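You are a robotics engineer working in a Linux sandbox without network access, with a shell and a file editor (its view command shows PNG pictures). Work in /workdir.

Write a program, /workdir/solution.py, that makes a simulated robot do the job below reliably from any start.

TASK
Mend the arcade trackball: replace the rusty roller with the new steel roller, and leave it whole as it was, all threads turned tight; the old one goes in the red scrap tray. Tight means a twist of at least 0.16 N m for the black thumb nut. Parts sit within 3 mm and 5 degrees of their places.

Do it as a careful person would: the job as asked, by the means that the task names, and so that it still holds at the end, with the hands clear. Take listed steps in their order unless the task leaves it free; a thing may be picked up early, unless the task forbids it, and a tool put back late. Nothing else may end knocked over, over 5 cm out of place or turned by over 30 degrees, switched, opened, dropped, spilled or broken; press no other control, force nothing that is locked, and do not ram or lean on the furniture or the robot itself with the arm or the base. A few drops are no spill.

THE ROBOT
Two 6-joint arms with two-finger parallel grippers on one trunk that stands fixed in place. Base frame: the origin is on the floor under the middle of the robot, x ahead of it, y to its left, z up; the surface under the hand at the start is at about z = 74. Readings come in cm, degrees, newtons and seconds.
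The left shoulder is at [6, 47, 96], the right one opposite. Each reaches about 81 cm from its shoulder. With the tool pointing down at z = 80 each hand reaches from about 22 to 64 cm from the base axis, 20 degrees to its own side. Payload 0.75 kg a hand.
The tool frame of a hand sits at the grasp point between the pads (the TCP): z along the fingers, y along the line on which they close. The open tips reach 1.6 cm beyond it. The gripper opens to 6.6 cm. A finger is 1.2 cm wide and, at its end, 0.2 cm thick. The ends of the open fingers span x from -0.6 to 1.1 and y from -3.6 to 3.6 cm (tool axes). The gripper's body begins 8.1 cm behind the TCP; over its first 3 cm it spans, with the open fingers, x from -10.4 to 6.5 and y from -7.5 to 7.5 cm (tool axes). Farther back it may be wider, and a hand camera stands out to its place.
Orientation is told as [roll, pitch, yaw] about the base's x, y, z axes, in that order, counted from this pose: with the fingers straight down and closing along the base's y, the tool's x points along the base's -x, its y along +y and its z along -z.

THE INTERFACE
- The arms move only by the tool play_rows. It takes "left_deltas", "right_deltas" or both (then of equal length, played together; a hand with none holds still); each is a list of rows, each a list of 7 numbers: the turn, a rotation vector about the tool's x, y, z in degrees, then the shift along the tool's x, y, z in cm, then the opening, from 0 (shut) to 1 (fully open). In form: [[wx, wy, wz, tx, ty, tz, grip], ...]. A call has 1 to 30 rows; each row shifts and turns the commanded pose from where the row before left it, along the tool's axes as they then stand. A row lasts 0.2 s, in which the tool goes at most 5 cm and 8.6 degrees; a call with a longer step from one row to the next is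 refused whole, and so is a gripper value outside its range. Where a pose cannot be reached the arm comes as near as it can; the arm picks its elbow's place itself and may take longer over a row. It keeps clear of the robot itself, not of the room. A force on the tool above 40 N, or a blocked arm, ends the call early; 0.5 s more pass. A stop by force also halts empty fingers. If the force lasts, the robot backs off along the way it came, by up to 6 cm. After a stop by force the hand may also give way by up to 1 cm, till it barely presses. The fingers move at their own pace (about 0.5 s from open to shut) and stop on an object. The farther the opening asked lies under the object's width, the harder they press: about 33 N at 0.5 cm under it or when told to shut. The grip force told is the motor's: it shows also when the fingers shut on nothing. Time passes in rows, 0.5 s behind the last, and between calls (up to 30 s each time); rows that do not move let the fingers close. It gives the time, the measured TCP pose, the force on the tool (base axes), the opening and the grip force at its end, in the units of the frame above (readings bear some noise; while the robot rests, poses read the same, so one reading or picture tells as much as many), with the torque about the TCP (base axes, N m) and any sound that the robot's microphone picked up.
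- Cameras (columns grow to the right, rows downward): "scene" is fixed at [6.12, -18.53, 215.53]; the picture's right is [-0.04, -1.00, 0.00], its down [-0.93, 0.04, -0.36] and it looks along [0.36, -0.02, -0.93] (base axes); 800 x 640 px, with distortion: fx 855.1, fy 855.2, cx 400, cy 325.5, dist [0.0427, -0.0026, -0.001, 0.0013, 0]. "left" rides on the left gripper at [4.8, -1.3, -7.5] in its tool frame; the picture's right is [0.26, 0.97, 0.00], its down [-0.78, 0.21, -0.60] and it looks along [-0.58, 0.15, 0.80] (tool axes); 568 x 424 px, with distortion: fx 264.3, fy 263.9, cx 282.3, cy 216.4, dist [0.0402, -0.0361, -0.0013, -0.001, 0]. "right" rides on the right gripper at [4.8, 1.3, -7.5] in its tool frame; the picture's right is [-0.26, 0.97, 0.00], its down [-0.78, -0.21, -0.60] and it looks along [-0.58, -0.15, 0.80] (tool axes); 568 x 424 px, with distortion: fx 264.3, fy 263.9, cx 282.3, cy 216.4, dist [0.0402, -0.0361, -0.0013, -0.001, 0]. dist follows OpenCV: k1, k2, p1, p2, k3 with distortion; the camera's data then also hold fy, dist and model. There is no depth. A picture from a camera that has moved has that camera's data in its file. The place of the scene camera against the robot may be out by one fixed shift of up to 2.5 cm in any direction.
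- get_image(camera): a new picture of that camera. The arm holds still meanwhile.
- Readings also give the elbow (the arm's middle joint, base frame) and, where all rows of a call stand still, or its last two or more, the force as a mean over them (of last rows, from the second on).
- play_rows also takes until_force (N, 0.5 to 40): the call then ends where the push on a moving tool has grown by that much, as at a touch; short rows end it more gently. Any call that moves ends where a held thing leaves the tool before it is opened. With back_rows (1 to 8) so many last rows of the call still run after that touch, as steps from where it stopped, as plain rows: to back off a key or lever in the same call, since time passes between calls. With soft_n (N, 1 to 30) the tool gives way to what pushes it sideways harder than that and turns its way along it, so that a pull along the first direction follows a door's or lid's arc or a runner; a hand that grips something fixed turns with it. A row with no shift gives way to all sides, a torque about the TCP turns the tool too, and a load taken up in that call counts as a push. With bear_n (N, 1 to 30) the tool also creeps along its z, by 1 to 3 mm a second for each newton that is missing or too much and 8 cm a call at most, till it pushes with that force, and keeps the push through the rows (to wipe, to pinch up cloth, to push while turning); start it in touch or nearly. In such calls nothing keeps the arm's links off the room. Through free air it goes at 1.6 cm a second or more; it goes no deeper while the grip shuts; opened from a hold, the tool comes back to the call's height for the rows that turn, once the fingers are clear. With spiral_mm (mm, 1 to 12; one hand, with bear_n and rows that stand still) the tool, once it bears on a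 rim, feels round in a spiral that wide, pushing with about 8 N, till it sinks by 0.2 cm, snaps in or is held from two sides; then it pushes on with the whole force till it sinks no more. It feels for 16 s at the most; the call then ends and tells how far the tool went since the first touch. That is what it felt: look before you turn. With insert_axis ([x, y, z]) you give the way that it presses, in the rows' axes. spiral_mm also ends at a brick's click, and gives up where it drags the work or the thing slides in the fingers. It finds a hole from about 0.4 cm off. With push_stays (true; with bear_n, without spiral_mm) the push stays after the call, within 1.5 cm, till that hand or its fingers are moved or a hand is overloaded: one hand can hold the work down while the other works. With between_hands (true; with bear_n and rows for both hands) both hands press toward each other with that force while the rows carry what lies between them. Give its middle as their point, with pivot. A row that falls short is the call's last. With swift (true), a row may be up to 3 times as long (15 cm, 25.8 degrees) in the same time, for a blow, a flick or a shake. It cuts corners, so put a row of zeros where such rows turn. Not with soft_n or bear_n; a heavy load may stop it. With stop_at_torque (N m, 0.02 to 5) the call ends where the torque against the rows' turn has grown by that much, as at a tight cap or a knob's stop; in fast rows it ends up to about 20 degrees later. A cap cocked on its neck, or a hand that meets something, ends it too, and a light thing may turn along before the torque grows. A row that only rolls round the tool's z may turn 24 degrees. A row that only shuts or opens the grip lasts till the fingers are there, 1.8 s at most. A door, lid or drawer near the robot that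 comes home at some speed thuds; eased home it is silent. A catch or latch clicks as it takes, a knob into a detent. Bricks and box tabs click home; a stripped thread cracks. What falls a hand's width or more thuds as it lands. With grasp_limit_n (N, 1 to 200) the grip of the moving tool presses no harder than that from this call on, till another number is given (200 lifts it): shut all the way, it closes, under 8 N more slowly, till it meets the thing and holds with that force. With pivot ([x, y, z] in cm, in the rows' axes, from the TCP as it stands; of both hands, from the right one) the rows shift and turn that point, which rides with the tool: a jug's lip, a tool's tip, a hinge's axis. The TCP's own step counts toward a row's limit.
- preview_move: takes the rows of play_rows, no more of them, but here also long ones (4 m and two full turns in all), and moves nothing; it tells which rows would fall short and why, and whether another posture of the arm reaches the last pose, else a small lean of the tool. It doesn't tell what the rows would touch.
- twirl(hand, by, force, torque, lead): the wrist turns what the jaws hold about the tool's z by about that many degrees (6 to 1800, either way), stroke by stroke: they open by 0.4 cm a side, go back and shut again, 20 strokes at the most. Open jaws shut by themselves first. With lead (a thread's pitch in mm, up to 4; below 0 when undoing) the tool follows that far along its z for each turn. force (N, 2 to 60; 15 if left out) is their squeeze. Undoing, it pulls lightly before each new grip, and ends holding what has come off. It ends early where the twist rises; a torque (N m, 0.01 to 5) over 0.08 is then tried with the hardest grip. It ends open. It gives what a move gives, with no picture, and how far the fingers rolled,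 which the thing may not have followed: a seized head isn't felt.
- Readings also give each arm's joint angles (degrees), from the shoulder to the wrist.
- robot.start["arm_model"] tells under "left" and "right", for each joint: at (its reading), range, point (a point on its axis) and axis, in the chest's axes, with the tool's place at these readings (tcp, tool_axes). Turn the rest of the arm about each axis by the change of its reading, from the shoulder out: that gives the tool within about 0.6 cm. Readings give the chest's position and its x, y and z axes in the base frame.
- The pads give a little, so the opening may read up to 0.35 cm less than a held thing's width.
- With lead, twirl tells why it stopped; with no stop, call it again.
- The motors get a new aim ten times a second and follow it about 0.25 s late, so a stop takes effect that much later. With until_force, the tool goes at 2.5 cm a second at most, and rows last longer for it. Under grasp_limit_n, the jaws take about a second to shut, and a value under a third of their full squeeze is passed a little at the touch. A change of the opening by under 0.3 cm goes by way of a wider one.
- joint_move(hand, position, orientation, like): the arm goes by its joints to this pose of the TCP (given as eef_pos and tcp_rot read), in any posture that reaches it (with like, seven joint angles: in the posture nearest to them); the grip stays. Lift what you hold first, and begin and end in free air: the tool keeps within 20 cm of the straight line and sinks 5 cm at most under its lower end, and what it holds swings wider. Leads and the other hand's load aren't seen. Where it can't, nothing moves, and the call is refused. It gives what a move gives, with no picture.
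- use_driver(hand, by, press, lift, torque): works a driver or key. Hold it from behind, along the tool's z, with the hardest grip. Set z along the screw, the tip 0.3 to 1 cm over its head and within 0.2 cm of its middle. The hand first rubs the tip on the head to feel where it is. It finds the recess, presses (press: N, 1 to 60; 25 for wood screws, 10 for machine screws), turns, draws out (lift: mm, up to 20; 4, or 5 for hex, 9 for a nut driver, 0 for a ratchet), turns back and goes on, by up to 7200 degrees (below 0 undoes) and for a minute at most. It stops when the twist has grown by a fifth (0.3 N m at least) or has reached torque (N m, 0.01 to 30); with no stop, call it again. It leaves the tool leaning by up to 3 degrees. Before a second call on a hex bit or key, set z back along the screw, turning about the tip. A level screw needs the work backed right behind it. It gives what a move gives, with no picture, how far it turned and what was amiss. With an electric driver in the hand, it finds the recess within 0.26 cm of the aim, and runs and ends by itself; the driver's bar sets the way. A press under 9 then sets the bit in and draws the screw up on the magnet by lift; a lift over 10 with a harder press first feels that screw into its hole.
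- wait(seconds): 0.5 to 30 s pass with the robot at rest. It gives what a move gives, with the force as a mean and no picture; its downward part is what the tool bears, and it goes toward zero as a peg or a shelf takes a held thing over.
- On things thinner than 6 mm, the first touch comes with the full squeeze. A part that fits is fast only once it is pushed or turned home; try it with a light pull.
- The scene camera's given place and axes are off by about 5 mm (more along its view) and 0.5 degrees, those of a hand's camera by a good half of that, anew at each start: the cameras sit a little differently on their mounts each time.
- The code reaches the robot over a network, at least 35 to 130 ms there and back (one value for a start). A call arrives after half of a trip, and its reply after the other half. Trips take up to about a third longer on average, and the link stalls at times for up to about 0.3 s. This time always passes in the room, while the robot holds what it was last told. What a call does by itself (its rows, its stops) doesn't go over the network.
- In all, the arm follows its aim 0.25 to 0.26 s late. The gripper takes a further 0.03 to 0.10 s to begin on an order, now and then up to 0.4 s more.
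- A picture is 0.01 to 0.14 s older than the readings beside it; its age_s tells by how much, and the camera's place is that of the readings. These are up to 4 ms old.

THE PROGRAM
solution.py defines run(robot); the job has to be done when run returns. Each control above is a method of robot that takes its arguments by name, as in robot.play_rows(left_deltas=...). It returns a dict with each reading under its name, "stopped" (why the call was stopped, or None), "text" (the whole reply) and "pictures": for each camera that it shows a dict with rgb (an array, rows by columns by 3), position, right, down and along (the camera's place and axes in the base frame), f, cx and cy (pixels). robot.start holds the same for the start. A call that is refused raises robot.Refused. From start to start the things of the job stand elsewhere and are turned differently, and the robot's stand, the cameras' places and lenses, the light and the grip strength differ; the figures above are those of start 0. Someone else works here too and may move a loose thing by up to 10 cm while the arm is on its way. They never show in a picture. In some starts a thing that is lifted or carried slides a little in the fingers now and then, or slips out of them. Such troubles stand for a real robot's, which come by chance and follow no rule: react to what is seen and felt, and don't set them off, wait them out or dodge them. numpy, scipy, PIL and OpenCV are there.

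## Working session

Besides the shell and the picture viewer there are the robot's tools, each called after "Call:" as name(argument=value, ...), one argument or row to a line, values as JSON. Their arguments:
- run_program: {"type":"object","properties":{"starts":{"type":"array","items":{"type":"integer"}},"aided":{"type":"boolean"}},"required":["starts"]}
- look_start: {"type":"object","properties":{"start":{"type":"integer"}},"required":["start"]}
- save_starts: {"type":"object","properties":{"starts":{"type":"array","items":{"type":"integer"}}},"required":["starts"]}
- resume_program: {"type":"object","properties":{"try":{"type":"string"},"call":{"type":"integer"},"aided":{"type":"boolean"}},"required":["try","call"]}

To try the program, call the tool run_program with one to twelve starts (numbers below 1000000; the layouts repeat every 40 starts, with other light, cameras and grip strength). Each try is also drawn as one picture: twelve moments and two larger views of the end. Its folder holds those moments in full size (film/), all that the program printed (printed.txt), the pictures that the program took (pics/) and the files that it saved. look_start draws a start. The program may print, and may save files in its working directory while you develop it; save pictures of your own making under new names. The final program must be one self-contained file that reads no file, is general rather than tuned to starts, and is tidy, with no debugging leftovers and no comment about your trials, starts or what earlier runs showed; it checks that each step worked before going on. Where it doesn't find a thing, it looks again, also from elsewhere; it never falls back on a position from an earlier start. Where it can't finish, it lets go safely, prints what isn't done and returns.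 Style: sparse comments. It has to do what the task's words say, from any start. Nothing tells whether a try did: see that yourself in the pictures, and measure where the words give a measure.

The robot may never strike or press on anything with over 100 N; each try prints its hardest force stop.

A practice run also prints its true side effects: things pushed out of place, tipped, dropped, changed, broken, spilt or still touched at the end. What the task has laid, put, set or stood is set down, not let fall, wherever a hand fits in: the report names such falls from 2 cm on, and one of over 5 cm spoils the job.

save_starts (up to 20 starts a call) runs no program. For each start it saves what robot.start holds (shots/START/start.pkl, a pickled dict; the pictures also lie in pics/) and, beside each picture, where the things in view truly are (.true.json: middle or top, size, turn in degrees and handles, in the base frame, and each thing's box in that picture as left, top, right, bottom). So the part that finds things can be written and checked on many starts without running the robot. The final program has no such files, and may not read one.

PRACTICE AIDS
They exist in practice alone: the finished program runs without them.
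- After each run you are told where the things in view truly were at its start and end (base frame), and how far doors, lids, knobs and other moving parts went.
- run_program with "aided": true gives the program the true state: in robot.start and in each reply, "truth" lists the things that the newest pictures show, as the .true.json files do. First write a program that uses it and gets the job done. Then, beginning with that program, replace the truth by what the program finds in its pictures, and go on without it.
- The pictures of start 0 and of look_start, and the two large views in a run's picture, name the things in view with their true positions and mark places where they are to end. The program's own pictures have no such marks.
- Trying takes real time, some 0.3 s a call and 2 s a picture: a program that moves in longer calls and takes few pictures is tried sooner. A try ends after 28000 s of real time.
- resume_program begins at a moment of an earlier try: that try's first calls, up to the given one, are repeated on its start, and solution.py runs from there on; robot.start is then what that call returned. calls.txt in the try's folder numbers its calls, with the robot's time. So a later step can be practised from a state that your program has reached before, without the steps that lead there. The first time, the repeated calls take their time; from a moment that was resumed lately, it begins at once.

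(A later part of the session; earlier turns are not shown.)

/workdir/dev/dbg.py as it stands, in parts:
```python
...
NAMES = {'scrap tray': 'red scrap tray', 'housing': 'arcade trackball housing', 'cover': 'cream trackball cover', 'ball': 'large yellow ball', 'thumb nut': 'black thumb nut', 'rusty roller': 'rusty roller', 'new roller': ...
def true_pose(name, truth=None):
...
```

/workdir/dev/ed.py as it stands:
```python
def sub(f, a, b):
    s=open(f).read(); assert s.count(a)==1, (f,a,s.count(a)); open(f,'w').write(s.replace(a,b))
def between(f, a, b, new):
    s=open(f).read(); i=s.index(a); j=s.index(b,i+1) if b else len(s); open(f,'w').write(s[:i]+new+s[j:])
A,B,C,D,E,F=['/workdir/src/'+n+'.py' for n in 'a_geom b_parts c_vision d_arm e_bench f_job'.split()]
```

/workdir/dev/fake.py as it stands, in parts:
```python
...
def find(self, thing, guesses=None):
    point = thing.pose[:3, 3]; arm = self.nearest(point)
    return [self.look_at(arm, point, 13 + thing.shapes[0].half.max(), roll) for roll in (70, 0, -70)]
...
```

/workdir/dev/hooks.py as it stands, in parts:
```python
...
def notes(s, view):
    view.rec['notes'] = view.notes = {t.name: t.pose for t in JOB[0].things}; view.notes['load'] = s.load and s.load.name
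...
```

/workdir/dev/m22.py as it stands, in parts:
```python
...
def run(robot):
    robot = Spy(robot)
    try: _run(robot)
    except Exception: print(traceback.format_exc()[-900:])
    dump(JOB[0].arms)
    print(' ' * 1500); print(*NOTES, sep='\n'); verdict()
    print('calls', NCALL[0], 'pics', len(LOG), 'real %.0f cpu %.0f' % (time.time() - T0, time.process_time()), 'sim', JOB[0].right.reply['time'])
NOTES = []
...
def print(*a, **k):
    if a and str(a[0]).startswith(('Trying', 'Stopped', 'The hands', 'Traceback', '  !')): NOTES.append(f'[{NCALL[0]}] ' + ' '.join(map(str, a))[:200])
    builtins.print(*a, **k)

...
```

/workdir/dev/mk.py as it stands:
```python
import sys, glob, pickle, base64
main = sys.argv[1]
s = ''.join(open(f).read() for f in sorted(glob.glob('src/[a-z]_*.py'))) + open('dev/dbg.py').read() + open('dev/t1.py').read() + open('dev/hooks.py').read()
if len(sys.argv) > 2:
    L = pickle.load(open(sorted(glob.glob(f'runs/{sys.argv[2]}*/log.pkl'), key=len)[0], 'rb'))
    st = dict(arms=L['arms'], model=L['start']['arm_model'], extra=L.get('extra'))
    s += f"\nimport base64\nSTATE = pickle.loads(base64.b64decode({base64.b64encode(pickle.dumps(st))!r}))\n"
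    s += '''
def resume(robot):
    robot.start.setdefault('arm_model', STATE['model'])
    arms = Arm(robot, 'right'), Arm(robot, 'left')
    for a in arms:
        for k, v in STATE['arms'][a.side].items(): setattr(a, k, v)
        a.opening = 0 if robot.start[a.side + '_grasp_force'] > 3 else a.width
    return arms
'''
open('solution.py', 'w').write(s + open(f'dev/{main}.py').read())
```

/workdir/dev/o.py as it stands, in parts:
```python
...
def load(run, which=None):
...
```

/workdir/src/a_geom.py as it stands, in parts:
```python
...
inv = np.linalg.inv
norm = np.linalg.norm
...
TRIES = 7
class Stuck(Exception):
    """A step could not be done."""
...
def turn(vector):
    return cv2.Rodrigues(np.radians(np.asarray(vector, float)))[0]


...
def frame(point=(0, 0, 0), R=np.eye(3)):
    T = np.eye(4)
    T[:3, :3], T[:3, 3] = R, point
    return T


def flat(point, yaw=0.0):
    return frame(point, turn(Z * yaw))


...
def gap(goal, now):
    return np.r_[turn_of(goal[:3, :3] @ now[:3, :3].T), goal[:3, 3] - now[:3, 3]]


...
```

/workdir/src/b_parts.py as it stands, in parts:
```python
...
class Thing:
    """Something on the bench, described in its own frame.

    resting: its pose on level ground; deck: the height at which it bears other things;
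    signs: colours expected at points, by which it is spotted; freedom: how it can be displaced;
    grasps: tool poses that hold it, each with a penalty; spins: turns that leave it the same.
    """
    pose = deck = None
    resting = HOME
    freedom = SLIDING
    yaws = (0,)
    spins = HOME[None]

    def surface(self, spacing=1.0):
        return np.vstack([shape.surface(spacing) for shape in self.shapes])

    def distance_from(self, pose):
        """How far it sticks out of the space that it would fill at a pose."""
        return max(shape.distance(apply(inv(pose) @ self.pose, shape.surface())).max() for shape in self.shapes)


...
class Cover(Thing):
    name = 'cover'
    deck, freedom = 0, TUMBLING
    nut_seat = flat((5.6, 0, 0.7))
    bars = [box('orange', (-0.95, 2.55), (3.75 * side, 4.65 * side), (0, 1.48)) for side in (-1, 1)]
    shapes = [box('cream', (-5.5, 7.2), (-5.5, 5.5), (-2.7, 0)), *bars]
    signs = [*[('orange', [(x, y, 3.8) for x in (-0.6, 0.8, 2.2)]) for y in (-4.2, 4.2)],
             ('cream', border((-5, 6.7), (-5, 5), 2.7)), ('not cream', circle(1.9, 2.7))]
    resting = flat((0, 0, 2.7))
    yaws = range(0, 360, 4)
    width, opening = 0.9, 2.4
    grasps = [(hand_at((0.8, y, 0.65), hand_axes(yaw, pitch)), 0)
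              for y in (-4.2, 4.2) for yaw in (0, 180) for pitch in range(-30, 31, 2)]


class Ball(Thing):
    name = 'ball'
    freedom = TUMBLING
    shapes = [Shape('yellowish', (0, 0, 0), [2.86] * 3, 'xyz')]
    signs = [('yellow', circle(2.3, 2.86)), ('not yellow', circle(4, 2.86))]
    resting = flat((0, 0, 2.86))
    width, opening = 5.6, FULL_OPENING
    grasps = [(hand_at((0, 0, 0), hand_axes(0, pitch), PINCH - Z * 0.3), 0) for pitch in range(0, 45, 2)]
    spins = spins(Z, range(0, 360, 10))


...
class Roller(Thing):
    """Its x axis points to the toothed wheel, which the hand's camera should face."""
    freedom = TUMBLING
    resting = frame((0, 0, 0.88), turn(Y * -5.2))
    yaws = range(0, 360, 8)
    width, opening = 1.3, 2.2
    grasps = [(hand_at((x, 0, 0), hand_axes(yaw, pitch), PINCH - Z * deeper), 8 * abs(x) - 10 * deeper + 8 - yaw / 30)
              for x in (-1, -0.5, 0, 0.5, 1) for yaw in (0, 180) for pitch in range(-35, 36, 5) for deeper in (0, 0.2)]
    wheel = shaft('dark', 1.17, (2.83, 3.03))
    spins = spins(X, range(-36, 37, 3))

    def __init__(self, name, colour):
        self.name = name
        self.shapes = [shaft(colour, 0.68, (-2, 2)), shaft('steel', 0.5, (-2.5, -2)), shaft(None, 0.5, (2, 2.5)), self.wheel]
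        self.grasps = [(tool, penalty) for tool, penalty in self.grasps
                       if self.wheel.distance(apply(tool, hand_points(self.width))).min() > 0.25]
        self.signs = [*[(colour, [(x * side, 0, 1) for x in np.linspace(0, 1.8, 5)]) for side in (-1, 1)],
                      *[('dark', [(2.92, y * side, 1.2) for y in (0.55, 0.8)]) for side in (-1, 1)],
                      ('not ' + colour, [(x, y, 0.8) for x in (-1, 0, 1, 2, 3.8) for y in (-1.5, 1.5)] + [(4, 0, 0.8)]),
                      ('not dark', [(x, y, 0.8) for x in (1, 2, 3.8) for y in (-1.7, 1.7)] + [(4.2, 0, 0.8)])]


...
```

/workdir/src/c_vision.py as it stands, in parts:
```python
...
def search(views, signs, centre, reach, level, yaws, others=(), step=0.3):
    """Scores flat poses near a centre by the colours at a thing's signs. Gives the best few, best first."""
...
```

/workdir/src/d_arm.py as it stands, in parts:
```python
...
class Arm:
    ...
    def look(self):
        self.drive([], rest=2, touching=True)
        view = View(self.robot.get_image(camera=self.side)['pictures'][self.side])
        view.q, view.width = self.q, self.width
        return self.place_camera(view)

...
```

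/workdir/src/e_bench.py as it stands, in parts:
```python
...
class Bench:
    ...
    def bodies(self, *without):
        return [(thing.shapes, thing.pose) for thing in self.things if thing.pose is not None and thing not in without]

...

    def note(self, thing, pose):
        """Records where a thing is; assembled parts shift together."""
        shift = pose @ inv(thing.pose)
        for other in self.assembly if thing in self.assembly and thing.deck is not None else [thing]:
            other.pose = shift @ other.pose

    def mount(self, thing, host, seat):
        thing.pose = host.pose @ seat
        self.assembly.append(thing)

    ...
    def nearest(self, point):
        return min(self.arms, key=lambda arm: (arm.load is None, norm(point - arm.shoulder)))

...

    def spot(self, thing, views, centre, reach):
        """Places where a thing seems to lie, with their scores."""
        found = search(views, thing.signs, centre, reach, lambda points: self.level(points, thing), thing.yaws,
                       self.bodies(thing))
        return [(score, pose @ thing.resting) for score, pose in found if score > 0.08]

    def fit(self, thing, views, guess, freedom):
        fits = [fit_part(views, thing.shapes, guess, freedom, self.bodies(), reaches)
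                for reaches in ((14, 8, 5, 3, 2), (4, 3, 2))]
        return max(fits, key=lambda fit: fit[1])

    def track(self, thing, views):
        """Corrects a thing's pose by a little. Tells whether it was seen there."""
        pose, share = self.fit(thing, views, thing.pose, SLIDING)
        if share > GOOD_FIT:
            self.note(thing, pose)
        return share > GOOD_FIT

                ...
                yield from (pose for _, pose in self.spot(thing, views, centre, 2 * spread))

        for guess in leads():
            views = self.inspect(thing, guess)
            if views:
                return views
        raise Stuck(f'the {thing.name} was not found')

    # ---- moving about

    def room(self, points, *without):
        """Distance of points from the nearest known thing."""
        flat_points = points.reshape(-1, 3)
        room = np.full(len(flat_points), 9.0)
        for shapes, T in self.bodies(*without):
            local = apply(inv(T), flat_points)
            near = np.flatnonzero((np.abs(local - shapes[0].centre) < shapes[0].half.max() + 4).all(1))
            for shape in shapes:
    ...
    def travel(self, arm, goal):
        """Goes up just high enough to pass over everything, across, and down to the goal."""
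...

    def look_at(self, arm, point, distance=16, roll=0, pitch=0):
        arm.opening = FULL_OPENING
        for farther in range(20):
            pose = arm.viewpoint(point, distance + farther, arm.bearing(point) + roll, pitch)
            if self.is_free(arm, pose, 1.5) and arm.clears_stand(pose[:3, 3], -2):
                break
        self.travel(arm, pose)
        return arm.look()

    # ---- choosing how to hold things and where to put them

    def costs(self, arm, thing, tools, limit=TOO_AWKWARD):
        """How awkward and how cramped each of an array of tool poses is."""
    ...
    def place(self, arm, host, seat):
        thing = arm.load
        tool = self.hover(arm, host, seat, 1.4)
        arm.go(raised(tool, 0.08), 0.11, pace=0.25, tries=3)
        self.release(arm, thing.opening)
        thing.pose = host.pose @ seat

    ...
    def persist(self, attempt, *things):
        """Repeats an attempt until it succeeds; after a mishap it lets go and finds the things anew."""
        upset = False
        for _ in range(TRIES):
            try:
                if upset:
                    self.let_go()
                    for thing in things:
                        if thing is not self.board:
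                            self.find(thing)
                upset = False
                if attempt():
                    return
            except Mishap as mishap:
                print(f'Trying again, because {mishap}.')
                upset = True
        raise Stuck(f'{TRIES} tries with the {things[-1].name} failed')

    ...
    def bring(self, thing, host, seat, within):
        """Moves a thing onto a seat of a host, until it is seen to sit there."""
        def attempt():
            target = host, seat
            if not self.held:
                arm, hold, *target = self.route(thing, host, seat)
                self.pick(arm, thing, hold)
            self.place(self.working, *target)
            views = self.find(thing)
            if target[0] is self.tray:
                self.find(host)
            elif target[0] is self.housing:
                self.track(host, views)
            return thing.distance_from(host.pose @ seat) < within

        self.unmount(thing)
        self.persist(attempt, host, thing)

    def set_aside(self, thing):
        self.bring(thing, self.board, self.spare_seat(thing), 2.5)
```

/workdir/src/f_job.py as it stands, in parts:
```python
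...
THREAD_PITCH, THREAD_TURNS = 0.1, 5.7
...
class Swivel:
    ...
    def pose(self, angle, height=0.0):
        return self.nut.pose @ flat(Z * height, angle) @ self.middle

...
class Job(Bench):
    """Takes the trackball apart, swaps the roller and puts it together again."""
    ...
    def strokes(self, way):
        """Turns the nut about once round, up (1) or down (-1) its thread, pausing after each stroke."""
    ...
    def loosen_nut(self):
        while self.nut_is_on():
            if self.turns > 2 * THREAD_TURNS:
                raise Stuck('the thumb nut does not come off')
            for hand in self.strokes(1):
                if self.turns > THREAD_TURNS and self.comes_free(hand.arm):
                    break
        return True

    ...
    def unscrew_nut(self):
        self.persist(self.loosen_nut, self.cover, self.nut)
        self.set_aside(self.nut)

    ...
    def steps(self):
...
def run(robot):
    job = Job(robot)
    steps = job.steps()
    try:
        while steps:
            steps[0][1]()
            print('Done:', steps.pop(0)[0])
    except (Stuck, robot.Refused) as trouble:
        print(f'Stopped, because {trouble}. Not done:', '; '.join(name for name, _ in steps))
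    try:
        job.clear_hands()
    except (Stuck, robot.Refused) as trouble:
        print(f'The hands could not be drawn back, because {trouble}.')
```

```bash
cd /workdir; cat > /tmp/e.py <<'EOF'
exec(open('/workdir/dev/ed.py').read())
sub(B, '''    resting: its pose on level ground; deck: the height at which it bears other things;
    signs: colours expected at points, by which it is spotted; freedom: how it can be displaced;
''', '''    resting: its pose on level ground; perches: how much higher it may be caught on something;
    deck: the height at which it bears other things; freedom: how it can be displaced;
    signs: colours expected at points, by which it is spotted;
''')
sub(B, "    yaws = (0,)\n", "    yaws = perches = (0,)\n")
sub(B, "    resting = flat((0, 0, 2.7))\n", "    resting, perches = flat((0, 0, 2.7)), (0, 1.8, 3.6)\n")
sub(B, "    resting = flat((0, 0, 2.86))\n", "    resting, perches = flat((0, 0, 2.86)), (0, 1.8)\n")
sub(B, "    resting = frame((0, 0, 0.88), turn(Y * -5.2))\n", "    resting, perches = frame((0, 0, 0.88), turn(Y * -5.2)), (0, 1.1, 2.3)\n")
between(E, "    def note(", "    def mount(", '''    def holds_assembly(self, thing):
        return thing in self.assembly and thing.deck is not None

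    def is_covered(self, thing):
        lid = {self.housing: self.cover, self.ring: self.ball}.get(thing)
        return lid is not None and norm((lid.pose - thing.pose)[:2, 3]) < 4

    def note(self, thing, pose):
        """Records where a thing is; assembled parts shift together."""
        shift = pose @ inv(thing.pose)
        for other in self.assembly if self.holds_assembly(thing) else [thing]:
            other.pose = shift @ other.pose

''')
between(E, "    def spot(", "    def fit(", '''    def spot(self, thing, views, centre, reach):
        """Places where a thing seems to lie, with their scores, best first."""
        def level(points):
            return (thing.pose - thing.resting)[2, 3] if fixed else self.level(points, thing) + perch

        fixed, found = self.holds_assembly(thing), []
        for perch in (0,) if fixed else thing.perches:
            found += search(views, thing.signs, centre, reach, level, thing.yaws, self.bodies(thing, *self.assembly * fixed))
        found.sort(key=lambda place: -place[0])
        return [(score, pose @ thing.resting) for score, pose in found[:6] if score > 0.08]

''')
sub(E, "    # ---- moving about\n", '''    def look_round(self):
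        """Makes sure that the loose parts still lie where they were last seen."""
        for thing in (self.cover, self.ball, self.new, self.nut):
            point = thing.pose[:3, 3]
            if thing not in self.assembly and not self.track(thing, [self.look_at(self.nearest(point), point, 18)]):
                self.find(thing)

    # ---- moving about
''')
sub(E, "    def look_at(self, arm, point, distance=16, roll=0, pitch=0):", "    def look_at(self, arm, point, distance, roll=0, pitch=0):")
sub(E, '''        self.travel(arm, pose)
        return arm.look()
''', '''        try:
            self.travel(arm, pose)
        except Mishap as mishap:
            print(f'Looking from elsewhere, because {mishap}.')
        return arm.look()
''')
sub(E, "                        if thing is not self.board:\n", "                        if thing is not self.board and not self.is_covered(thing):\n")
sub(E, "with the {things[-1].name}", "with the {things[0].name}")
sub(E, '''            target = host, seat
            if not self.held:
''', '''            target = host, seat
            if self.is_covered(host):
                self.set_aside(thing)
                self.find(host)
            if not self.held:
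''')
sub(E, "self.persist(attempt, host, thing)", "self.persist(attempt, thing, host)")
sub(F, '''            for hand in self.strokes(1):
''', '''            if self.turns > THREAD_TURNS - 1.2:
                self.look_round()
            for hand in self.strokes(1):
''')
sub(F, "self.persist(self.loosen_nut, self.cover, self.nut)", "self.persist(self.loosen_nut, self.cover, self.nut)")
sub(F, "            print('Done:', steps.pop(0)[0])\n", "            print('Done:', steps.pop(0)[0])\n            job.look_round()\n")
sub(E, "raise Stuck(f'{TRIES} tries with the {things[0].name} failed')", "raise Stuck(f'{TRIES} tries failed')")
EOF
python3 /tmp/e.py; cat > dev/refind.py <<'EOF'
exec(open('/workdir/dev/o.py').read())
import types
def job_at(v, L):
    J = Job(types.SimpleNamespace(start=L['start'])); J.board.pose = flat((7.5, 0, 0))
    for t in J.things: t.pose = v.notes[t.name]
    return J
def refind(run, n, name, show=True):
    vs = load(run, lambda i, d: n - 8 <= d['n'] <= n and d['tag'] == 'inspect ' + name)
    J = job_at(vs[0], load.L); th = next(t for t in J.things if t.name == name); T = true_pose(name, vs[-1].truth)
    fits = [(score, *J.fit(th, vs, pose, th.freedom)) for score, pose in [(0.7, th.pose), *J.spot(th, vs, th.pose[:3, 3], 12)]]
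    best = max(fits, key=lambda fit: fit[0] * fit[2] ** 2)
    print(run, n, *['%.2f/%.2f' % (f[0], f[2]) for f in fits], gap(best[1], T), vs[-1].truth[NAMES[name]]['tilt'])
    return vs, best[1]
if __name__ == '__main__':
    for s, n in ((36, 418), (28, 461), (33, 480), (10, 360), (9, 440), (26, 484), (38, 442)): refind(f'040_start{s}', n, 'cover')
EOF
export OMP_NUM_THREADS=1 OPENBLAS_NUM_THREADS=1; python3 dev/fake.py 0 9 & python3 dev/refind.py; wait
```

```text
040_start36 418 0.70/0.20 0.39/0.94 0.26/0.94 0.26/0.91 0.23/0.90 [-0.4  -0.1  -0.31  0.01  0.02 -0.01] 0
040_start28 461 0.70/0.16 0.40/0.89 0.27/0.88 0.27/0.89 0.26/0.92 [-0.11 -0.01 -0.37  0.    0.01 -0.01] 0
040_start33 480 0.70/0.18 0.41/0.90 0.26/0.89 0.22/0.90 0.21/0.96 [-0.29 -0.09 -0.41  0.03  0.04 -0.01] 0
040_start10 360 0.70/0.39 0.45/0.91 0.27/0.90 0.12/0.89 0.10/0.88 [-0.34 -4.78  0.02 -0.06  0.01 -0.07] 5
040_start9 440 0.70/0.15 0.45/0.88 0.26/0.93 0.19/0.92 0.19/0.89 [-0.   -0.19 -0.13  0.01  0.02  0.01] 0
040_start26 484 0.70/0.14 0.47/0.89 0.27/0.91 0.26/0.91 0.22/0.91 [ 0.04 -0.11  0.17  0.03  0.    0.  ] 0
040_start38 442 0.70/0.45 0.43/0.84 0.26/0.84 0.26/0.84 0.21/0.84 [-0.25 -0.09  0.37 -0.04 -0.04  0.  ] 0
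9 (-1,10,0.9,y-18) @5,-11 @9,-30 cover:r1/0 ball:r4/2 @-11,4 rusty:r1/7 rusty:l4/3 @-11,4 new:l4/4 new:r7/1 ball:r2/4 cover:r0/1 nut:r18/18 (10, 1, 3) 3056
```

```bash
cd /workdir; cat > /tmp/e.py <<'EOF'
exec(open('/workdir/dev/ed.py').read())
sub(B, "(0, 1.8, 3.6)\n    yaws = range(0, 360, 4)", "(0, 1.8, 3.6)\n    yaws = range(-88, 89, 4)")
sub('/workdir/dev/m20.py', "('Trying', 'Stopped',", "('Trying', 'Looking', 'Stopped',")
sub('/workdir/dev/m20.py', "print(' ' * 1500); print(*NOTES, sep='\\n')", "print(' ' * 1500); print(*[n for n in NOTES if 'was dropped' not in n], sep='\\n')")
EOF
python3 /tmp/e.py; cat dev/m20.py dev/drop.py > dev/m22.py; cat >> dev/m22.py <<'EOF'
SALT, EARLY = 2, 0.6
CHANCE = {'thumb nut': .5, 'cover': .7, 'ball': 1, 'rusty roller': 1, 'new roller': 1}
EOF
python3 dev/mk.py m22
```

```text
(no output)
```

Call:
run_program(
  starts=[36,28,33,10,9,26,2,72],
  aided=true,
)

```text
start 36: the program ran to its end; ended at 2201 s after 1370 calls; force stops 0; side effects: none; picture: runs/041_start36/film.png
truly, at the start (base frame, cm): new steel roller middle [57.4, -2.6, 75.7], turned -108.0 degrees; large yellow ball middle [46.0, -9.0, 79.6], turned -90.0 degrees; cream trackball cover middle [46.9, -9.0, 80.7], turned -90.0 degrees; black thumb nut middle [51.6, -9.0, 82.0], turned -90.0 degrees; red scrap tray top [47.5, 22.0, 75.2], turned -90.0 degrees; red scrap tray middle [47.5, 22.0, 76.0], turned -90.0 degrees; arcade trackball housing middle [46.9, -9.0, 78.3], turned -90.0 degrees; blue work board middle [53.5, -9.0, 75.4], turned -90.0 degrees; red trackball ball middle [46.3, 46.4, 76.4], turned -27.0 degrees; small white dish middle [46.3, 46.4, 75.0], turned -27.0 degrees
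truly, at the end (base frame, cm): new steel roller middle [42.7, -11.3, 77.1], turned -89.0 degrees; steel roller middle [47.1, -6.8, 77.1], turned 1.0 degrees; large yellow ball middle [45.2, -9.3, 79.6], turned -91.0 degrees; cream trackball cover middle [46.1, -9.4, 80.7], turned -89.0 degrees; black thumb nut middle [50.8, -9.3, 82.0], turned -109.0 degrees; rusty roller middle [47.5, 21.6, 76.1], turned -89.0 degrees; red scrap tray top [47.5, 22.0, 75.2], turned -90.0 degrees; red trackball ball middle [46.3, 46.4, 76.4], turned -27.0 degrees; small white dish middle [46.3, 46.4, 75.0], turned -27.0 degrees; red scrap tray middle [47.5, 22.0, 76.0], turned -90.0 degrees
 t0/0
1333     track cover 0.86 0.85 err[-0.02 -0.02 -0.01] y-0 t0/0
1341   twist 36 turns -0.06 Fz 6.7 nut[-0.05  0.02 -0.01] y-106 t0 cover[ 1.   -0.75 -0.41]
1346     track cover 0.83 0.82 err[-0.03 -0.02 -0.01] y-0 t0/0
1351     track cover 0.87 0.88 err[-0.02 -0.03 -0.01] y-0 t0/0
1358   twist 33 turns -0.06 Fz 1.1 nut[-0.05  0.02 -0.01] y-109 t0 cover[ 1.   -0.75 -0.41]
1369   inspect cover 0.92 0.92 0.92 0.92 (array([-0.78, -0.45,  6.5 ]), 'err[-0.03 -0.03 -0.01] y-0 t0/0')
1369 t 2352 sim 2196
1369 rss 356
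Done: screw the thumb nut tight
                                                                                                                                                                                                                                                                                                                                                                                                                                                                                                                                                                                                                                                                                                                                                                                                                                                                                                                                                                                                                                                                                                                                                                                                                                                                                                                                                                                                                                                                                                                                                            
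[420]   ! DROP early ball [0.19 0.11 8.97]
[539]   ! DROP early rusty roller [-2.33 -1.45  5.98]
[726]   ! DROP early new roller [11.49  6.72  5.38]
[872]   ! DROP late ball [  5.8  -12.42   8.58]
[999]   ! DROP early cover [  8.92 -30.13   6.45]
END housing [ 1.   -0.75 -0.41] new roller [ 0.   -0.08 -0.04 -0.  ] ball [-0.05  0.11 -0.  ] cover [0.   0.   0.   0.01] thumb nut [-0.05  0.02  0.  ]
calls 1370 pics 225 real 2357 cpu 70 sim 2201.3

start 28: the program ran to its end; ended at 2382 s after 1488 calls; force stops 0; side effects: none; picture: runs/041_start28/film.png
truly, at the start (base frame, cm): new steel roller middle [39.7, -28.0, 75.7], turned -118.0 degrees; steel roller middle [47.8, -1.5, 77.1], turned 0.0 degrees; large yellow ball middle [46.0, -4.0, 79.6], turned -90.0 degrees; cream trackball cover middle [46.8, -4.0, 80.7], turned -90.0 degrees; black thumb nut middle [51.6, -4.0, 82.0], turned -90.0 degrees; red scrap tray top [47.5, 27.0, 75.2], turned -90.0 degrees; arcade trackball housing middle [46.9, -4.0, 78.3], turned -90.0 degrees; blue work board middle [53.5, -4.0, 75.4], turned -90.0 degrees; red scrap tray middle [47.5, 27.0, 76.0], turned -90.0 degrees
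truly, at the end (base frame, cm): new steel roller middle [43.4, -6.2, 77.1], turned -95.0 degrees; steel roller middle [48.1, -2.1, 77.1], turned -5.0 degrees; large yellow ball middle [46.1, -4.5, 79.6], turned 42.0 degrees; cream trackball cover middle [46.9, -4.6, 80.7], turned -95.0 degrees; black thumb nut middle [51.7, -5.0, 82.0], turned -1.0 degrees; rusty roller middle [47.5, 26.7, 76.1], turned -90.0 degrees; red scrap tray top [47.5, 27.0, 75.2], turned -90.0 degrees; red scrap tray middle [47.5, 27.0, 76.0], turned -90.0 degrees
nut[ 0.07 -0.06 -0.01] y6 t0 cover[-4.    0.05 -0.54]
1461     track cover 0.93 0.93 err[ 0.01  0.05 -0.01] y-1 t0/0
1468     track cover 0.86 0.87 err[ 0.01  0.05 -0.01] y-1 t0/0
1476   twist 31 46 turns 0.00 Fz 1.8 nut[ 0.07  0.02 -0.01] y-1 t0 cover[-5.    0.05 -0.53]
1487   inspect cover 0.84 0.83 0.83 0.84 (array([ 0.05, -0.52,  6.5 ]), 'err[-0.    0.01 -0.01] y0 t0/0')
1487 t 2597 sim 2377
1487 rss 356
Done: screw the thumb nut tight
                                                                                                                                                                                                                                                                                                                                                                                                                                                                                                                                                                                                                                                                                                                                                                                                                                                                                                                                                                                                                                                                                                                                                                                                                                                                                                                                                                                                                                                              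                                                                                              
[351]   ! DROP late thumb nut [  6.07 -10.96   4.41]
[443]   ! DROP early cover [ 0.08  0.01 10.43]
[532]   ! DROP early ball [ 0.53 -1.01  8.51]
[648]   ! DROP early rusty roller [-2.42 -1.41  7.35]
[810]   ! DROP early new roller [ -6.24 -23.82   5.57]
[934]   ! DROP late ball [ 1.26 -2.17  8.72]
[1037]   ! DROP early cover [  8.72 -30.06   6.62]
END housing [-5.    0.15 -0.53] new roller [-0.   -0.11 -0.1  -0.  ] ball [-0.05  0.03 -0.  ] cover [ 0.   -0.1   0.    0.01] thumb nut [-0.03  0.01  0.  ]
calls 1488 pics 235 real 2599 cpu 69 sim 2382.2

start 33: the program ran to its end; ended at 2271 s after 1423 calls; force stops 0; side effects: none; picture: runs/041_start33/film.png
truly, at the start (base frame, cm): new steel roller middle [39.7, -28.0, 75.7], turned -57.0 degrees; large yellow ball middle [46.0, -4.0, 79.6], turned -90.0 degrees; cream trackball cover middle [46.8, -4.0, 80.7], turned -90.0 degrees; black thumb nut middle [51.6, -4.0, 82.0], turned -90.0 degrees; red scrap tray top [47.5, 27.0, 75.2], turned -90.0 degrees; arcade trackball housing middle [46.9, -4.0, 78.3], turned -90.0 degrees; blue work board middle [53.5, -4.0, 75.4], turned -90.0 degrees; red scrap tray middle [47.5, 27.0, 76.0], turned -90.0 degrees
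truly, at the end (base frame, cm): new steel roller middle [43.4, -5.9, 77.1], turned -94.0 degrees; steel roller middle [48.0, -1.9, 77.1], turned -4.0 degrees; large yellow ball middle [46.0, -4.3, 79.6], turned -161.0 degrees; cream trackball cover middle [46.8, -4.4, 80.7], turned -94.0 degrees; black thumb nut middle [51.6, -4.7, 82.0], turned -60.0 degrees; rusty roller middle [47.4, 26.6, 76.1], turned -91.0 degrees; red scrap tray top [47.5, 27.0, 75.2], turned -90.0 degrees; red scrap tray middle [47.5, 27.0, 76.0], turned -90.0 degrees
ack cover 0.94 0.94 err[ 0.01 -0.05 -0.01] y0 t0/0
1384     track cover 0.86 0.86 err[ 0.02 -0.02 -0.01] y0 t0/0
1392   twist 40 turns 0.00 Fz 0.8 nut[ 0.06  0.04 -0.01] y-60 t0 cover[-4.   -0.05 -0.34]
1397     track cover 0.93 0.93 err[ 0.01 -0.03 -0.01] y0 t0/0
1404     track cover 0.78 0.79 err[ 0.05 -0.01 -0.01] y0 t0/0
1411   twist 36 turns 0.00 Fz 6.9 nut[ 0.06  0.04 -0.01] y-60 t0 cover[-4.   -0.05 -0.34]
1422   inspect cover 0.88 0.89 0.89 0.89 (array([-0.03, -0.38,  6.5 ]), 'err[ 0.02 -0.04 -0.01] y0 t0/0')
1422 t 2630 sim 2265
1422 rss 329
Done: screw the thumb nut tight
                                                                                                                                                                                                                                                                                                                                                                                                                                                                                                                                                                                                                                                                                                                                                                                                                                                                                                                                                                                                                                                                                                                                                                                                                                                                                                          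                                                                                                                                                                                                                                                  
[495]   ! DROP late ball [  8.92 -18.23   6.97]
[620]   ! DROP early rusty roller [-2.35 -1.5   7.33]
[800]   ! DROP early new roller [ -6.44 -23.75   6.7 ]
[899]   ! DROP early ball [  8.5  -17.53   7.38]
END housing [-4.    0.05 -0.34] new roller [-0.   -0.03  0.06 -0.  ] ball [-0.05  0.04 -0.  ] cover [ 0.   -0.1   0.    0.01] thumb nut [-0.04  0.03  0.  ]
calls 1423 pics 204 real 2633 cpu 63 sim 2270.5

start 10: the program ran to its end; ended at 2067 s after 1249 calls; force stops 0; side effects: none; picture: runs/041_start10/film.png
truly, at the start (base frame, cm): new steel roller middle [60.3, -19.2, 75.7], turned -131.0 degrees; large yellow ball middle [46.0, -24.0, 79.6], turned -90.0 degrees; cream trackball cover middle [46.8, -24.0, 80.7], turned -90.0 degrees; black thumb nut middle [51.6, -24.0, 82.0], turned -90.0 degrees; red scrap tray top [47.5, 7.0, 75.2], turned -90.0 degrees; red scrap tray middle [47.5, 7.0, 76.0], turned -90.0 degrees; red trackball ball middle [44.5, 26.2, 76.4], turned 17.0 degrees; arcade trackball housing middle [46.9, -24.0, 78.3], turned -90.0 degrees; small white dish middle [44.5, 26.2, 75.0], turned 17.0 degrees; blue work board middle [53.5, -24.0, 75.4], turned -90.0 degrees
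truly, at the end (base frame, cm): new steel roller middle [43.7, -26.0, 77.1], turned -89.0 degrees; steel roller middle [48.0, -21.6, 77.1], turned 1.0 degrees; large yellow ball middle [46.2, -24.1, 79.6], turned -38.0 degrees; cream trackball cover middle [47.1, -24.2, 80.7], turned -89.0 degrees; black thumb nut middle [51.8, -24.1, 82.0], turned -4.0 degrees; rusty roller middle [47.4, 6.7, 76.1], turned -90.0 degrees; red scrap tray top [47.5, 7.0, 75.2], turned -90.0 degrees; red trackball ball middle [44.5, 26.2, 76.4], turned 17.0 degrees; small white dish middle [44.5, 26.2, 75.0], turned 17.0 degrees; arcade trackball housing middle [47.1, -24.2, 78.3], turned -89.0 degrees; blue work board middle [53.5, -24.0, 75.4], turned -90.0 degrees
0.00 Fz 3.1 nut[-0.05  0.02 -0.01] y-2 t0 cover[ 1.    0.25 -0.21]
1223     track cover 0.98 0.98 err[ 0.01  0.   -0.01] y-0 t0/0
1231     track cover 0.88 0.88 err[ 0.02  0.03 -0.01] y-0 t0/0
1237   twist 40 turns 0.00 Fz -0.8 nut[-0.05  0.02 -0.01] y-4 t0 cover[ 1.    0.25 -0.21]
1248   inspect cover 0.90 0.91 0.91 0.91 (array([ 0.27, -0.2 ,  6.5 ]), 'err[ 0.02  0.01 -0.01] y-0 t0/0')
1248 t 2284 sim 2063
1248 rss 330
Done: screw the thumb nut tight
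                                                                                                                                                                                                                                                                                                                                                                                                                                                                                                                                                                                                                                                                                                                                                                                                                                                                                                                                                                                                                                                                                                                                                                                                                                                                                                                                                                                                                                                                                                                                                            
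[336]   ! DROP early cover [-0.07 -0.13 10.87]
[416]   ! DROP early ball [ 0.08 -0.02  8.47]
[527]   ! DROP late rusty roller [-10.92  23.75   6.53]
[648]   ! DROP early new roller [14.62  5.05  4.86]
[758]   ! DROP late ball [ 0.25 -0.14  8.51]
[858]   ! DROP early cover [ 0.14 14.92  6.06]
[949]   ! DROP late thumb nut [ 7.38 -0.97  9.55]
END housing [ 1.    0.25 -0.21] new roller [ 0.   -0.08  0.06 -0.  ] ball [-0.05  0.11 -0.  ] cover [0.   0.   0.   0.01] thumb nut [-0.05  0.02  0.  ]
calls 1249 pics 220 real 2287 cpu 63 sim 2067.4

start 9: the program ran to its end; ended at 2496 s after 1527 calls; force stops 0; side effects: none; picture: runs/041_start9/film.png
truly, at the start (base frame, cm): new steel roller middle [45.2, 5.9, 75.7], turned -18.0 degrees; large yellow ball middle [46.0, -4.0, 79.6], turned -90.0 degrees; cream trackball cover middle [46.8, -4.0, 80.7], turned -90.0 degrees; black thumb nut middle [51.6, -4.0, 82.0], turned -90.0 degrees; red scrap tray top [47.5, 27.0, 75.2], turned -90.0 degrees; arcade trackball housing middle [46.9, -4.0, 78.3], turned -90.0 degrees; red scrap tray middle [47.5, 27.0, 76.0], turned -90.0 degrees; blue work board middle [53.5, -4.0, 75.4], turned -90.0 degrees; red trackball ball middle [47.6, 45.2, 76.4], turned 19.0 degrees; small white dish middle [47.6, 45.2, 75.0], turned 19.0 degrees
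truly, at the end (base frame, cm): new steel roller middle [43.7, -6.3, 77.1], turned -97.0 degrees; steel roller middle [48.5, -2.4, 77.1], turned -7.0 degrees; large yellow ball middle [46.4, -4.7, 79.6], turned -91.0 degrees; cream trackball cover middle [47.2, -4.8, 80.7], turned -97.0 degrees; black thumb nut middle [52.0, -5.4, 82.0], turned 77.0 degrees; rusty roller middle [47.5, 26.6, 76.1], turned -90.0 degrees; red scrap tray top [47.5, 27.0, 75.2], turned -90.0 degrees; red trackball ball middle [47.6, 45.2, 76.4], turned 19.0 degrees; small white dish middle [47.6, 45.2, 75.0], turned 19.0 degrees; red scrap tray middle [47.5, 27.0, 76.0], turned -90.0 degrees
0.08  0.09 -0.01] y78 t0 cover[-7.    0.36 -0.7 ]
1496     track cover 0.92 0.91 err[ 0.04 -0.04 -0.01] y0 t0/0
1508     track cover 0.79 0.79 err[ 0.03 -0.03 -0.01] y0 t0/0
1515   twist 33 turns 0.19 Fz 2.0 nut[ 0.09 -0.01 -0.01] y77 t0 cover[-7.    0.36 -0.7 ]
1526   inspect cover 0.85 0.85 0.86 0.85 0.35 0.35 (array([ 0.39, -0.72,  6.5 ]), 'err[ 0.03 -0.02 -0.01] y0 t0/0')
1526 t 2779 sim 2491
1526 rss 358
Done: screw the thumb nut tight
                                                                                                                                                                                                                                                                                                                                                                                                                                                                                                                                                                                                                                                                                                                                                                                                                                                                                                                                                                                                                                                                                                                                                                                                                                                                                                                        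                                                                                                                                                                                                                                    
[354]   ! DROP early thumb nut [ 5.45 -3.25  9.86]
[452]   ! DROP late cover [ 1.36 -4.48 12.15]
[562]   ! DROP late ball [  6.71 -14.3    8.97]
[664]   ! DROP early rusty roller [-3.49 -0.98  6.77]
[839]   ! DROP late new roller [-9.16  5.23  7.07]
[985]   ! DROP early ball [  9.11 -18.75   8.05]
[1082]   ! DROP early cover [  8.85 -30.13   7.39]
END housing [-7.    0.46 -0.7 ] new roller [ 0.   -0.06 -0.12 -0.  ] ball [-0.06 -0.   -0.  ] cover [ 0.   -0.1   0.    0.01] thumb nut [-0.01 -0.02  0.  ]
calls 1527 pics 239 real 2783 cpu 76 sim 2495.7

start 26: the program ran to its end; ended at 2340 s after 1522 calls; force stops 0; side effects: none; picture: runs/041_start26/film.png
truly, at the start (base frame, cm): new steel roller middle [53.0, -27.5, 75.7], turned -102.0 degrees; large yellow ball middle [51.0, -9.0, 79.6], turned -90.0 degrees; cream trackball cover middle [51.8, -9.0, 80.7], turned -90.0 degrees; black thumb nut middle [56.6, -9.0, 82.0], turned -90.0 degrees; red scrap tray top [52.5, 22.0, 75.2], turned -90.0 degrees; red scrap tray middle [52.5, 22.0, 76.0], turned -90.0 degrees; arcade trackball housing middle [51.9, -9.0, 78.3], turned -90.0 degrees; blue work board middle [58.5, -9.0, 75.4], turned -90.0 degrees
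truly, at the end (base frame, cm): new steel roller middle [48.4, -11.0, 77.1], turned -94.0 degrees; steel roller middle [53.1, -6.9, 77.1], turned -4.0 degrees; large yellow ball middle [51.1, -9.3, 79.6], turned -93.0 degrees; cream trackball cover middle [51.9, -9.4, 80.7], turned -94.0 degrees; black thumb nut middle [56.7, -9.7, 82.0], turned -166.0 degrees; rusty roller middle [52.4, 21.6, 76.1], turned -90.0 degrees; red scrap tray top [52.5, 22.0, 75.2], turned -90.0 degrees; red trackball ball middle [55.9, 48.5, 76.4], turned -13.0 degrees; small white dish middle [55.9, 48.5, 75.0], turned -13.0 degrees; red scrap tray middle [52.5, 22.0, 76.0], turned -90.0 degrees
[ 0.06  0.04 -0.01] y-128 t0 cover[-4.    0.05 -0.34]
1475     track cover 0.89 0.89 err[-0.02 -0.02 -0.01] y-0 t0/0
1482     track cover 0.75 0.76 err[-0.01  0.01 -0.01] y-0 t0/0
1510   twist 12 9 15 14 17 17 22 22 22 25 25 21 23 28 turns 0.00 Fz 3.5 nut[ 0.06  0.04 -0.01] y-166 t0 cover[-4.    0.05 -0.34]
1521   inspect cover 0.85 0.86 0.86 0.86 0.22 0.07 (array([ 0.03, -0.38,  6.5 ]), 'err[-0.02 -0.04 -0.01] y-0 t0/0')
1521 t 2598 sim 2334
1521 rss 358
Done: screw the thumb nut tight
                                                                                                                                                                                                                                                                                                                                                                                                                                                                                                                                                                                                                                                                                                                                                                                                                                                                                                                                                                                                                                                                                                                                                                                                                                                                    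                                                                                                                                                                                                                                                                                        
[486]   ! DROP late new roller [ -3.96 -17.96   5.01]
[565]   ! DROP late ball [ 1.53 -3.1   8.74]
[679]   ! DROP late rusty roller [-11.39   5.99   7.27]
[800]   ! DROP early new roller [ -4.11 -18.1    6.12]
[911]   ! DROP early ball [  9.14 -18.49   7.04]
[1008]   ! DROP early cover [  9.84 -29.99   7.15]
END housing [-4.    0.05 -0.34] new roller [-0.   -0.03 -0.04 -0.  ] ball [ 0.05  0.04 -0.  ] cover [0.   0.   0.   0.01] thumb nut [0.06 0.03 0.  ]
calls 1522 pics 220 real 2601 cpu 64 sim 2339.5

start 2: the program ran to its end; ended at 1397 s after 830 calls; force stops 0; side effects: none; picture: runs/041_start2/film.png
truly, at the start (base frame, cm): new steel roller middle [34.7, -16.7, 74.9], turned 159.0 degrees; large yellow ball middle [46.0, -9.0, 79.6], turned -90.0 degrees; cream trackball cover middle [46.9, -9.0, 80.7], turned -90.0 degrees; black thumb nut middle [51.6, -9.0, 82.0], turned -90.0 degrees; red scrap tray top [47.5, 22.0, 75.2], turned -90.0 degrees; red scrap tray middle [47.5, 22.0, 76.0], turned -90.0 degrees; arcade trackball housing middle [46.9, -9.0, 78.3], turned -90.0 degrees; blue work board middle [53.5, -9.0, 75.4], turned -90.0 degrees
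truly, at the end (base frame, cm): new steel roller middle [34.7, -16.7, 74.9], turned 159.0 degrees; steel roller middle [47.9, -6.4, 77.1], turned 0.0 degrees; large yellow ball middle [55.0, -27.5, 77.9], turned -110.0 degrees; cream trackball cover middle [55.9, -38.9, 76.9], turned -90.0 degrees; black thumb nut middle [52.1, -19.9, 75.5], turned 140.0 degrees; rusty roller middle [34.7, -0.3, 74.9], turned -92.0 degrees; red scrap tray top [47.5, 22.0, 75.2], turned -90.0 degrees; red trackball ball middle [50.8, 46.5, 76.4], turned 2.0 degrees; small white dish middle [50.8, 46.5, 75.0], turned 2.0 degrees; red scrap tray middle [47.5, 22.0, 76.0], turned -90.0 degrees
 failed. Not done: put the rusty roller in the scrap tray; seat the new roller; seat the ball; seat the cover; screw the thumb nut tight
                                                                                                                                                                                                                                                                                                                                                                                                                                                                                                                                                                                                                                                                                                                                                                                                                                                                                                                                                                                                                                                                                                                                                                                                                                                                                                                                                                                                                                                                                                                                                            
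[323]   ! DROP late thumb nut [  5.97 -11.05   4.69]
[457]   ! DROP early ball [ 1.25 -2.08  8.8 ]
[568]   ! DROP late rusty roller [-5.31  1.86  7.  ]
[611] Trying again, because the fingers missed the rusty roller.
[645] Trying again, because the fingers missed the rusty roller.
[681] Trying again, because the fingers missed the rusty roller.
[715] Trying again, because the fingers missed the rusty roller.
[749] Trying again, because the fingers missed the rusty roller.
[829] Stopped, because 7 tries failed. Not done: put the rusty roller in the scrap tray; seat the new roller; seat the ball; seat the cover; screw the thumb nut tight
END housing [0.   0.15 0.1 ] new roller [-110.91   -8.67   -6.41   -2.23] ball [  8.85 -18.6   -1.7 ] cover [  0.     8.9  -30.    -3.79] thumb nut [  0.35 -11.    -6.5 ]
calls 830 pics 152 real 1428 cpu 58 sim 1376.1

start 72: the program ran to its end; ended at 1283 s after 799 calls; force stops 0; side effects: none; picture: runs/041_start72/film.png
truly, at the start (base frame, cm): new steel roller middle [40.4, -26.8, 75.5], turned -167.0 degrees; large yellow ball middle [46.0, -4.0, 79.6], turned -90.0 degrees; cream trackball cover middle [46.8, -4.0, 80.7], turned -90.0 degrees; black thumb nut middle [51.6, -4.0, 82.0], turned -90.0 degrees; red scrap tray top [47.5, 27.0, 75.2], turned -90.0 degrees; red scrap tray middle [47.5, 27.0, 76.0], turned -90.0 degrees; arcade trackball housing middle [46.9, -4.0, 78.3], turned -90.0 degrees; blue work board middle [53.5, -4.0, 75.4], turned -90.0 degrees; red trackball ball middle [47.5, 51.8, 76.4], turned -9.0 degrees; small white dish middle [47.5, 51.8, 75.0], turned -9.0 degrees
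truly, at the end (base frame, cm): new steel roller middle [40.4, -26.8, 75.5], turned -167.0 degrees; steel roller middle [48.4, -1.8, 77.1], turned -2.0 degrees; large yellow ball middle [55.0, -22.5, 77.9], turned 100.0 degrees; cream trackball cover middle [55.9, -34.0, 76.9], turned -93.0 degrees; black thumb nut middle [56.9, -19.7, 75.5], turned -111.0 degrees; rusty roller middle [43.9, -6.0, 77.1], turned -92.0 degrees; red scrap tray top [47.5, 27.0, 75.2], turned -90.0 degrees; red scrap tray middle [47.5, 27.0, 76.0], turned -90.0 degrees
.10 0.08 0.16 0.13 0.14 0.09 None
780   inspect rusty roller 0.05 0.05 0.29 0.14 0.15 0.12 None
789   inspect rusty roller 0.13 0.12 None
798   inspect rusty roller 0.27 0.16 0.15 0.13 0.15 0.17 0.12 0.04 0.16 0.11 None
Stopped, because the rusty roller was not found. Not done: put the rusty roller in the scrap tray; seat the new roller; seat the ball; seat the cover; screw the thumb nut tight
                                                                                                                                                                                                                                                                                                                                                                                                                                                                                                                                                                                                                                                                                                                                                                                                                                                                                                                                                                                                                                                                                                                                                                                                                                                                                                                                                                                                                                                                                                     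                                                       
[389]   ! DROP early thumb nut [ 6.31 -1.73  9.89]
[482]   ! DROP late cover [  8.33 -27.7   12.08]
[577]   ! DROP late ball [  5.59 -10.86   9.31]
[707]   ! DROP early rusty roller [-2.18 -1.63  6.15]
[798] Stopped, because the rusty roller was not found. Not done: put the rusty roller in the scrap tray; seat the new roller; seat the ball; seat the cover; screw the thumb nut tight
END housing [-2.    0.45 -0.27] new roller [-74.95  -3.21 -21.05  -1.63] ball [  8.55 -18.23  -1.7 ] cover [ -1.     8.6  -29.69  -3.79] thumb nut [  4.85 -15.23  -6.5 ]
calls 799 pics 139 real 1433 cpu 42 sim 1283.0
```

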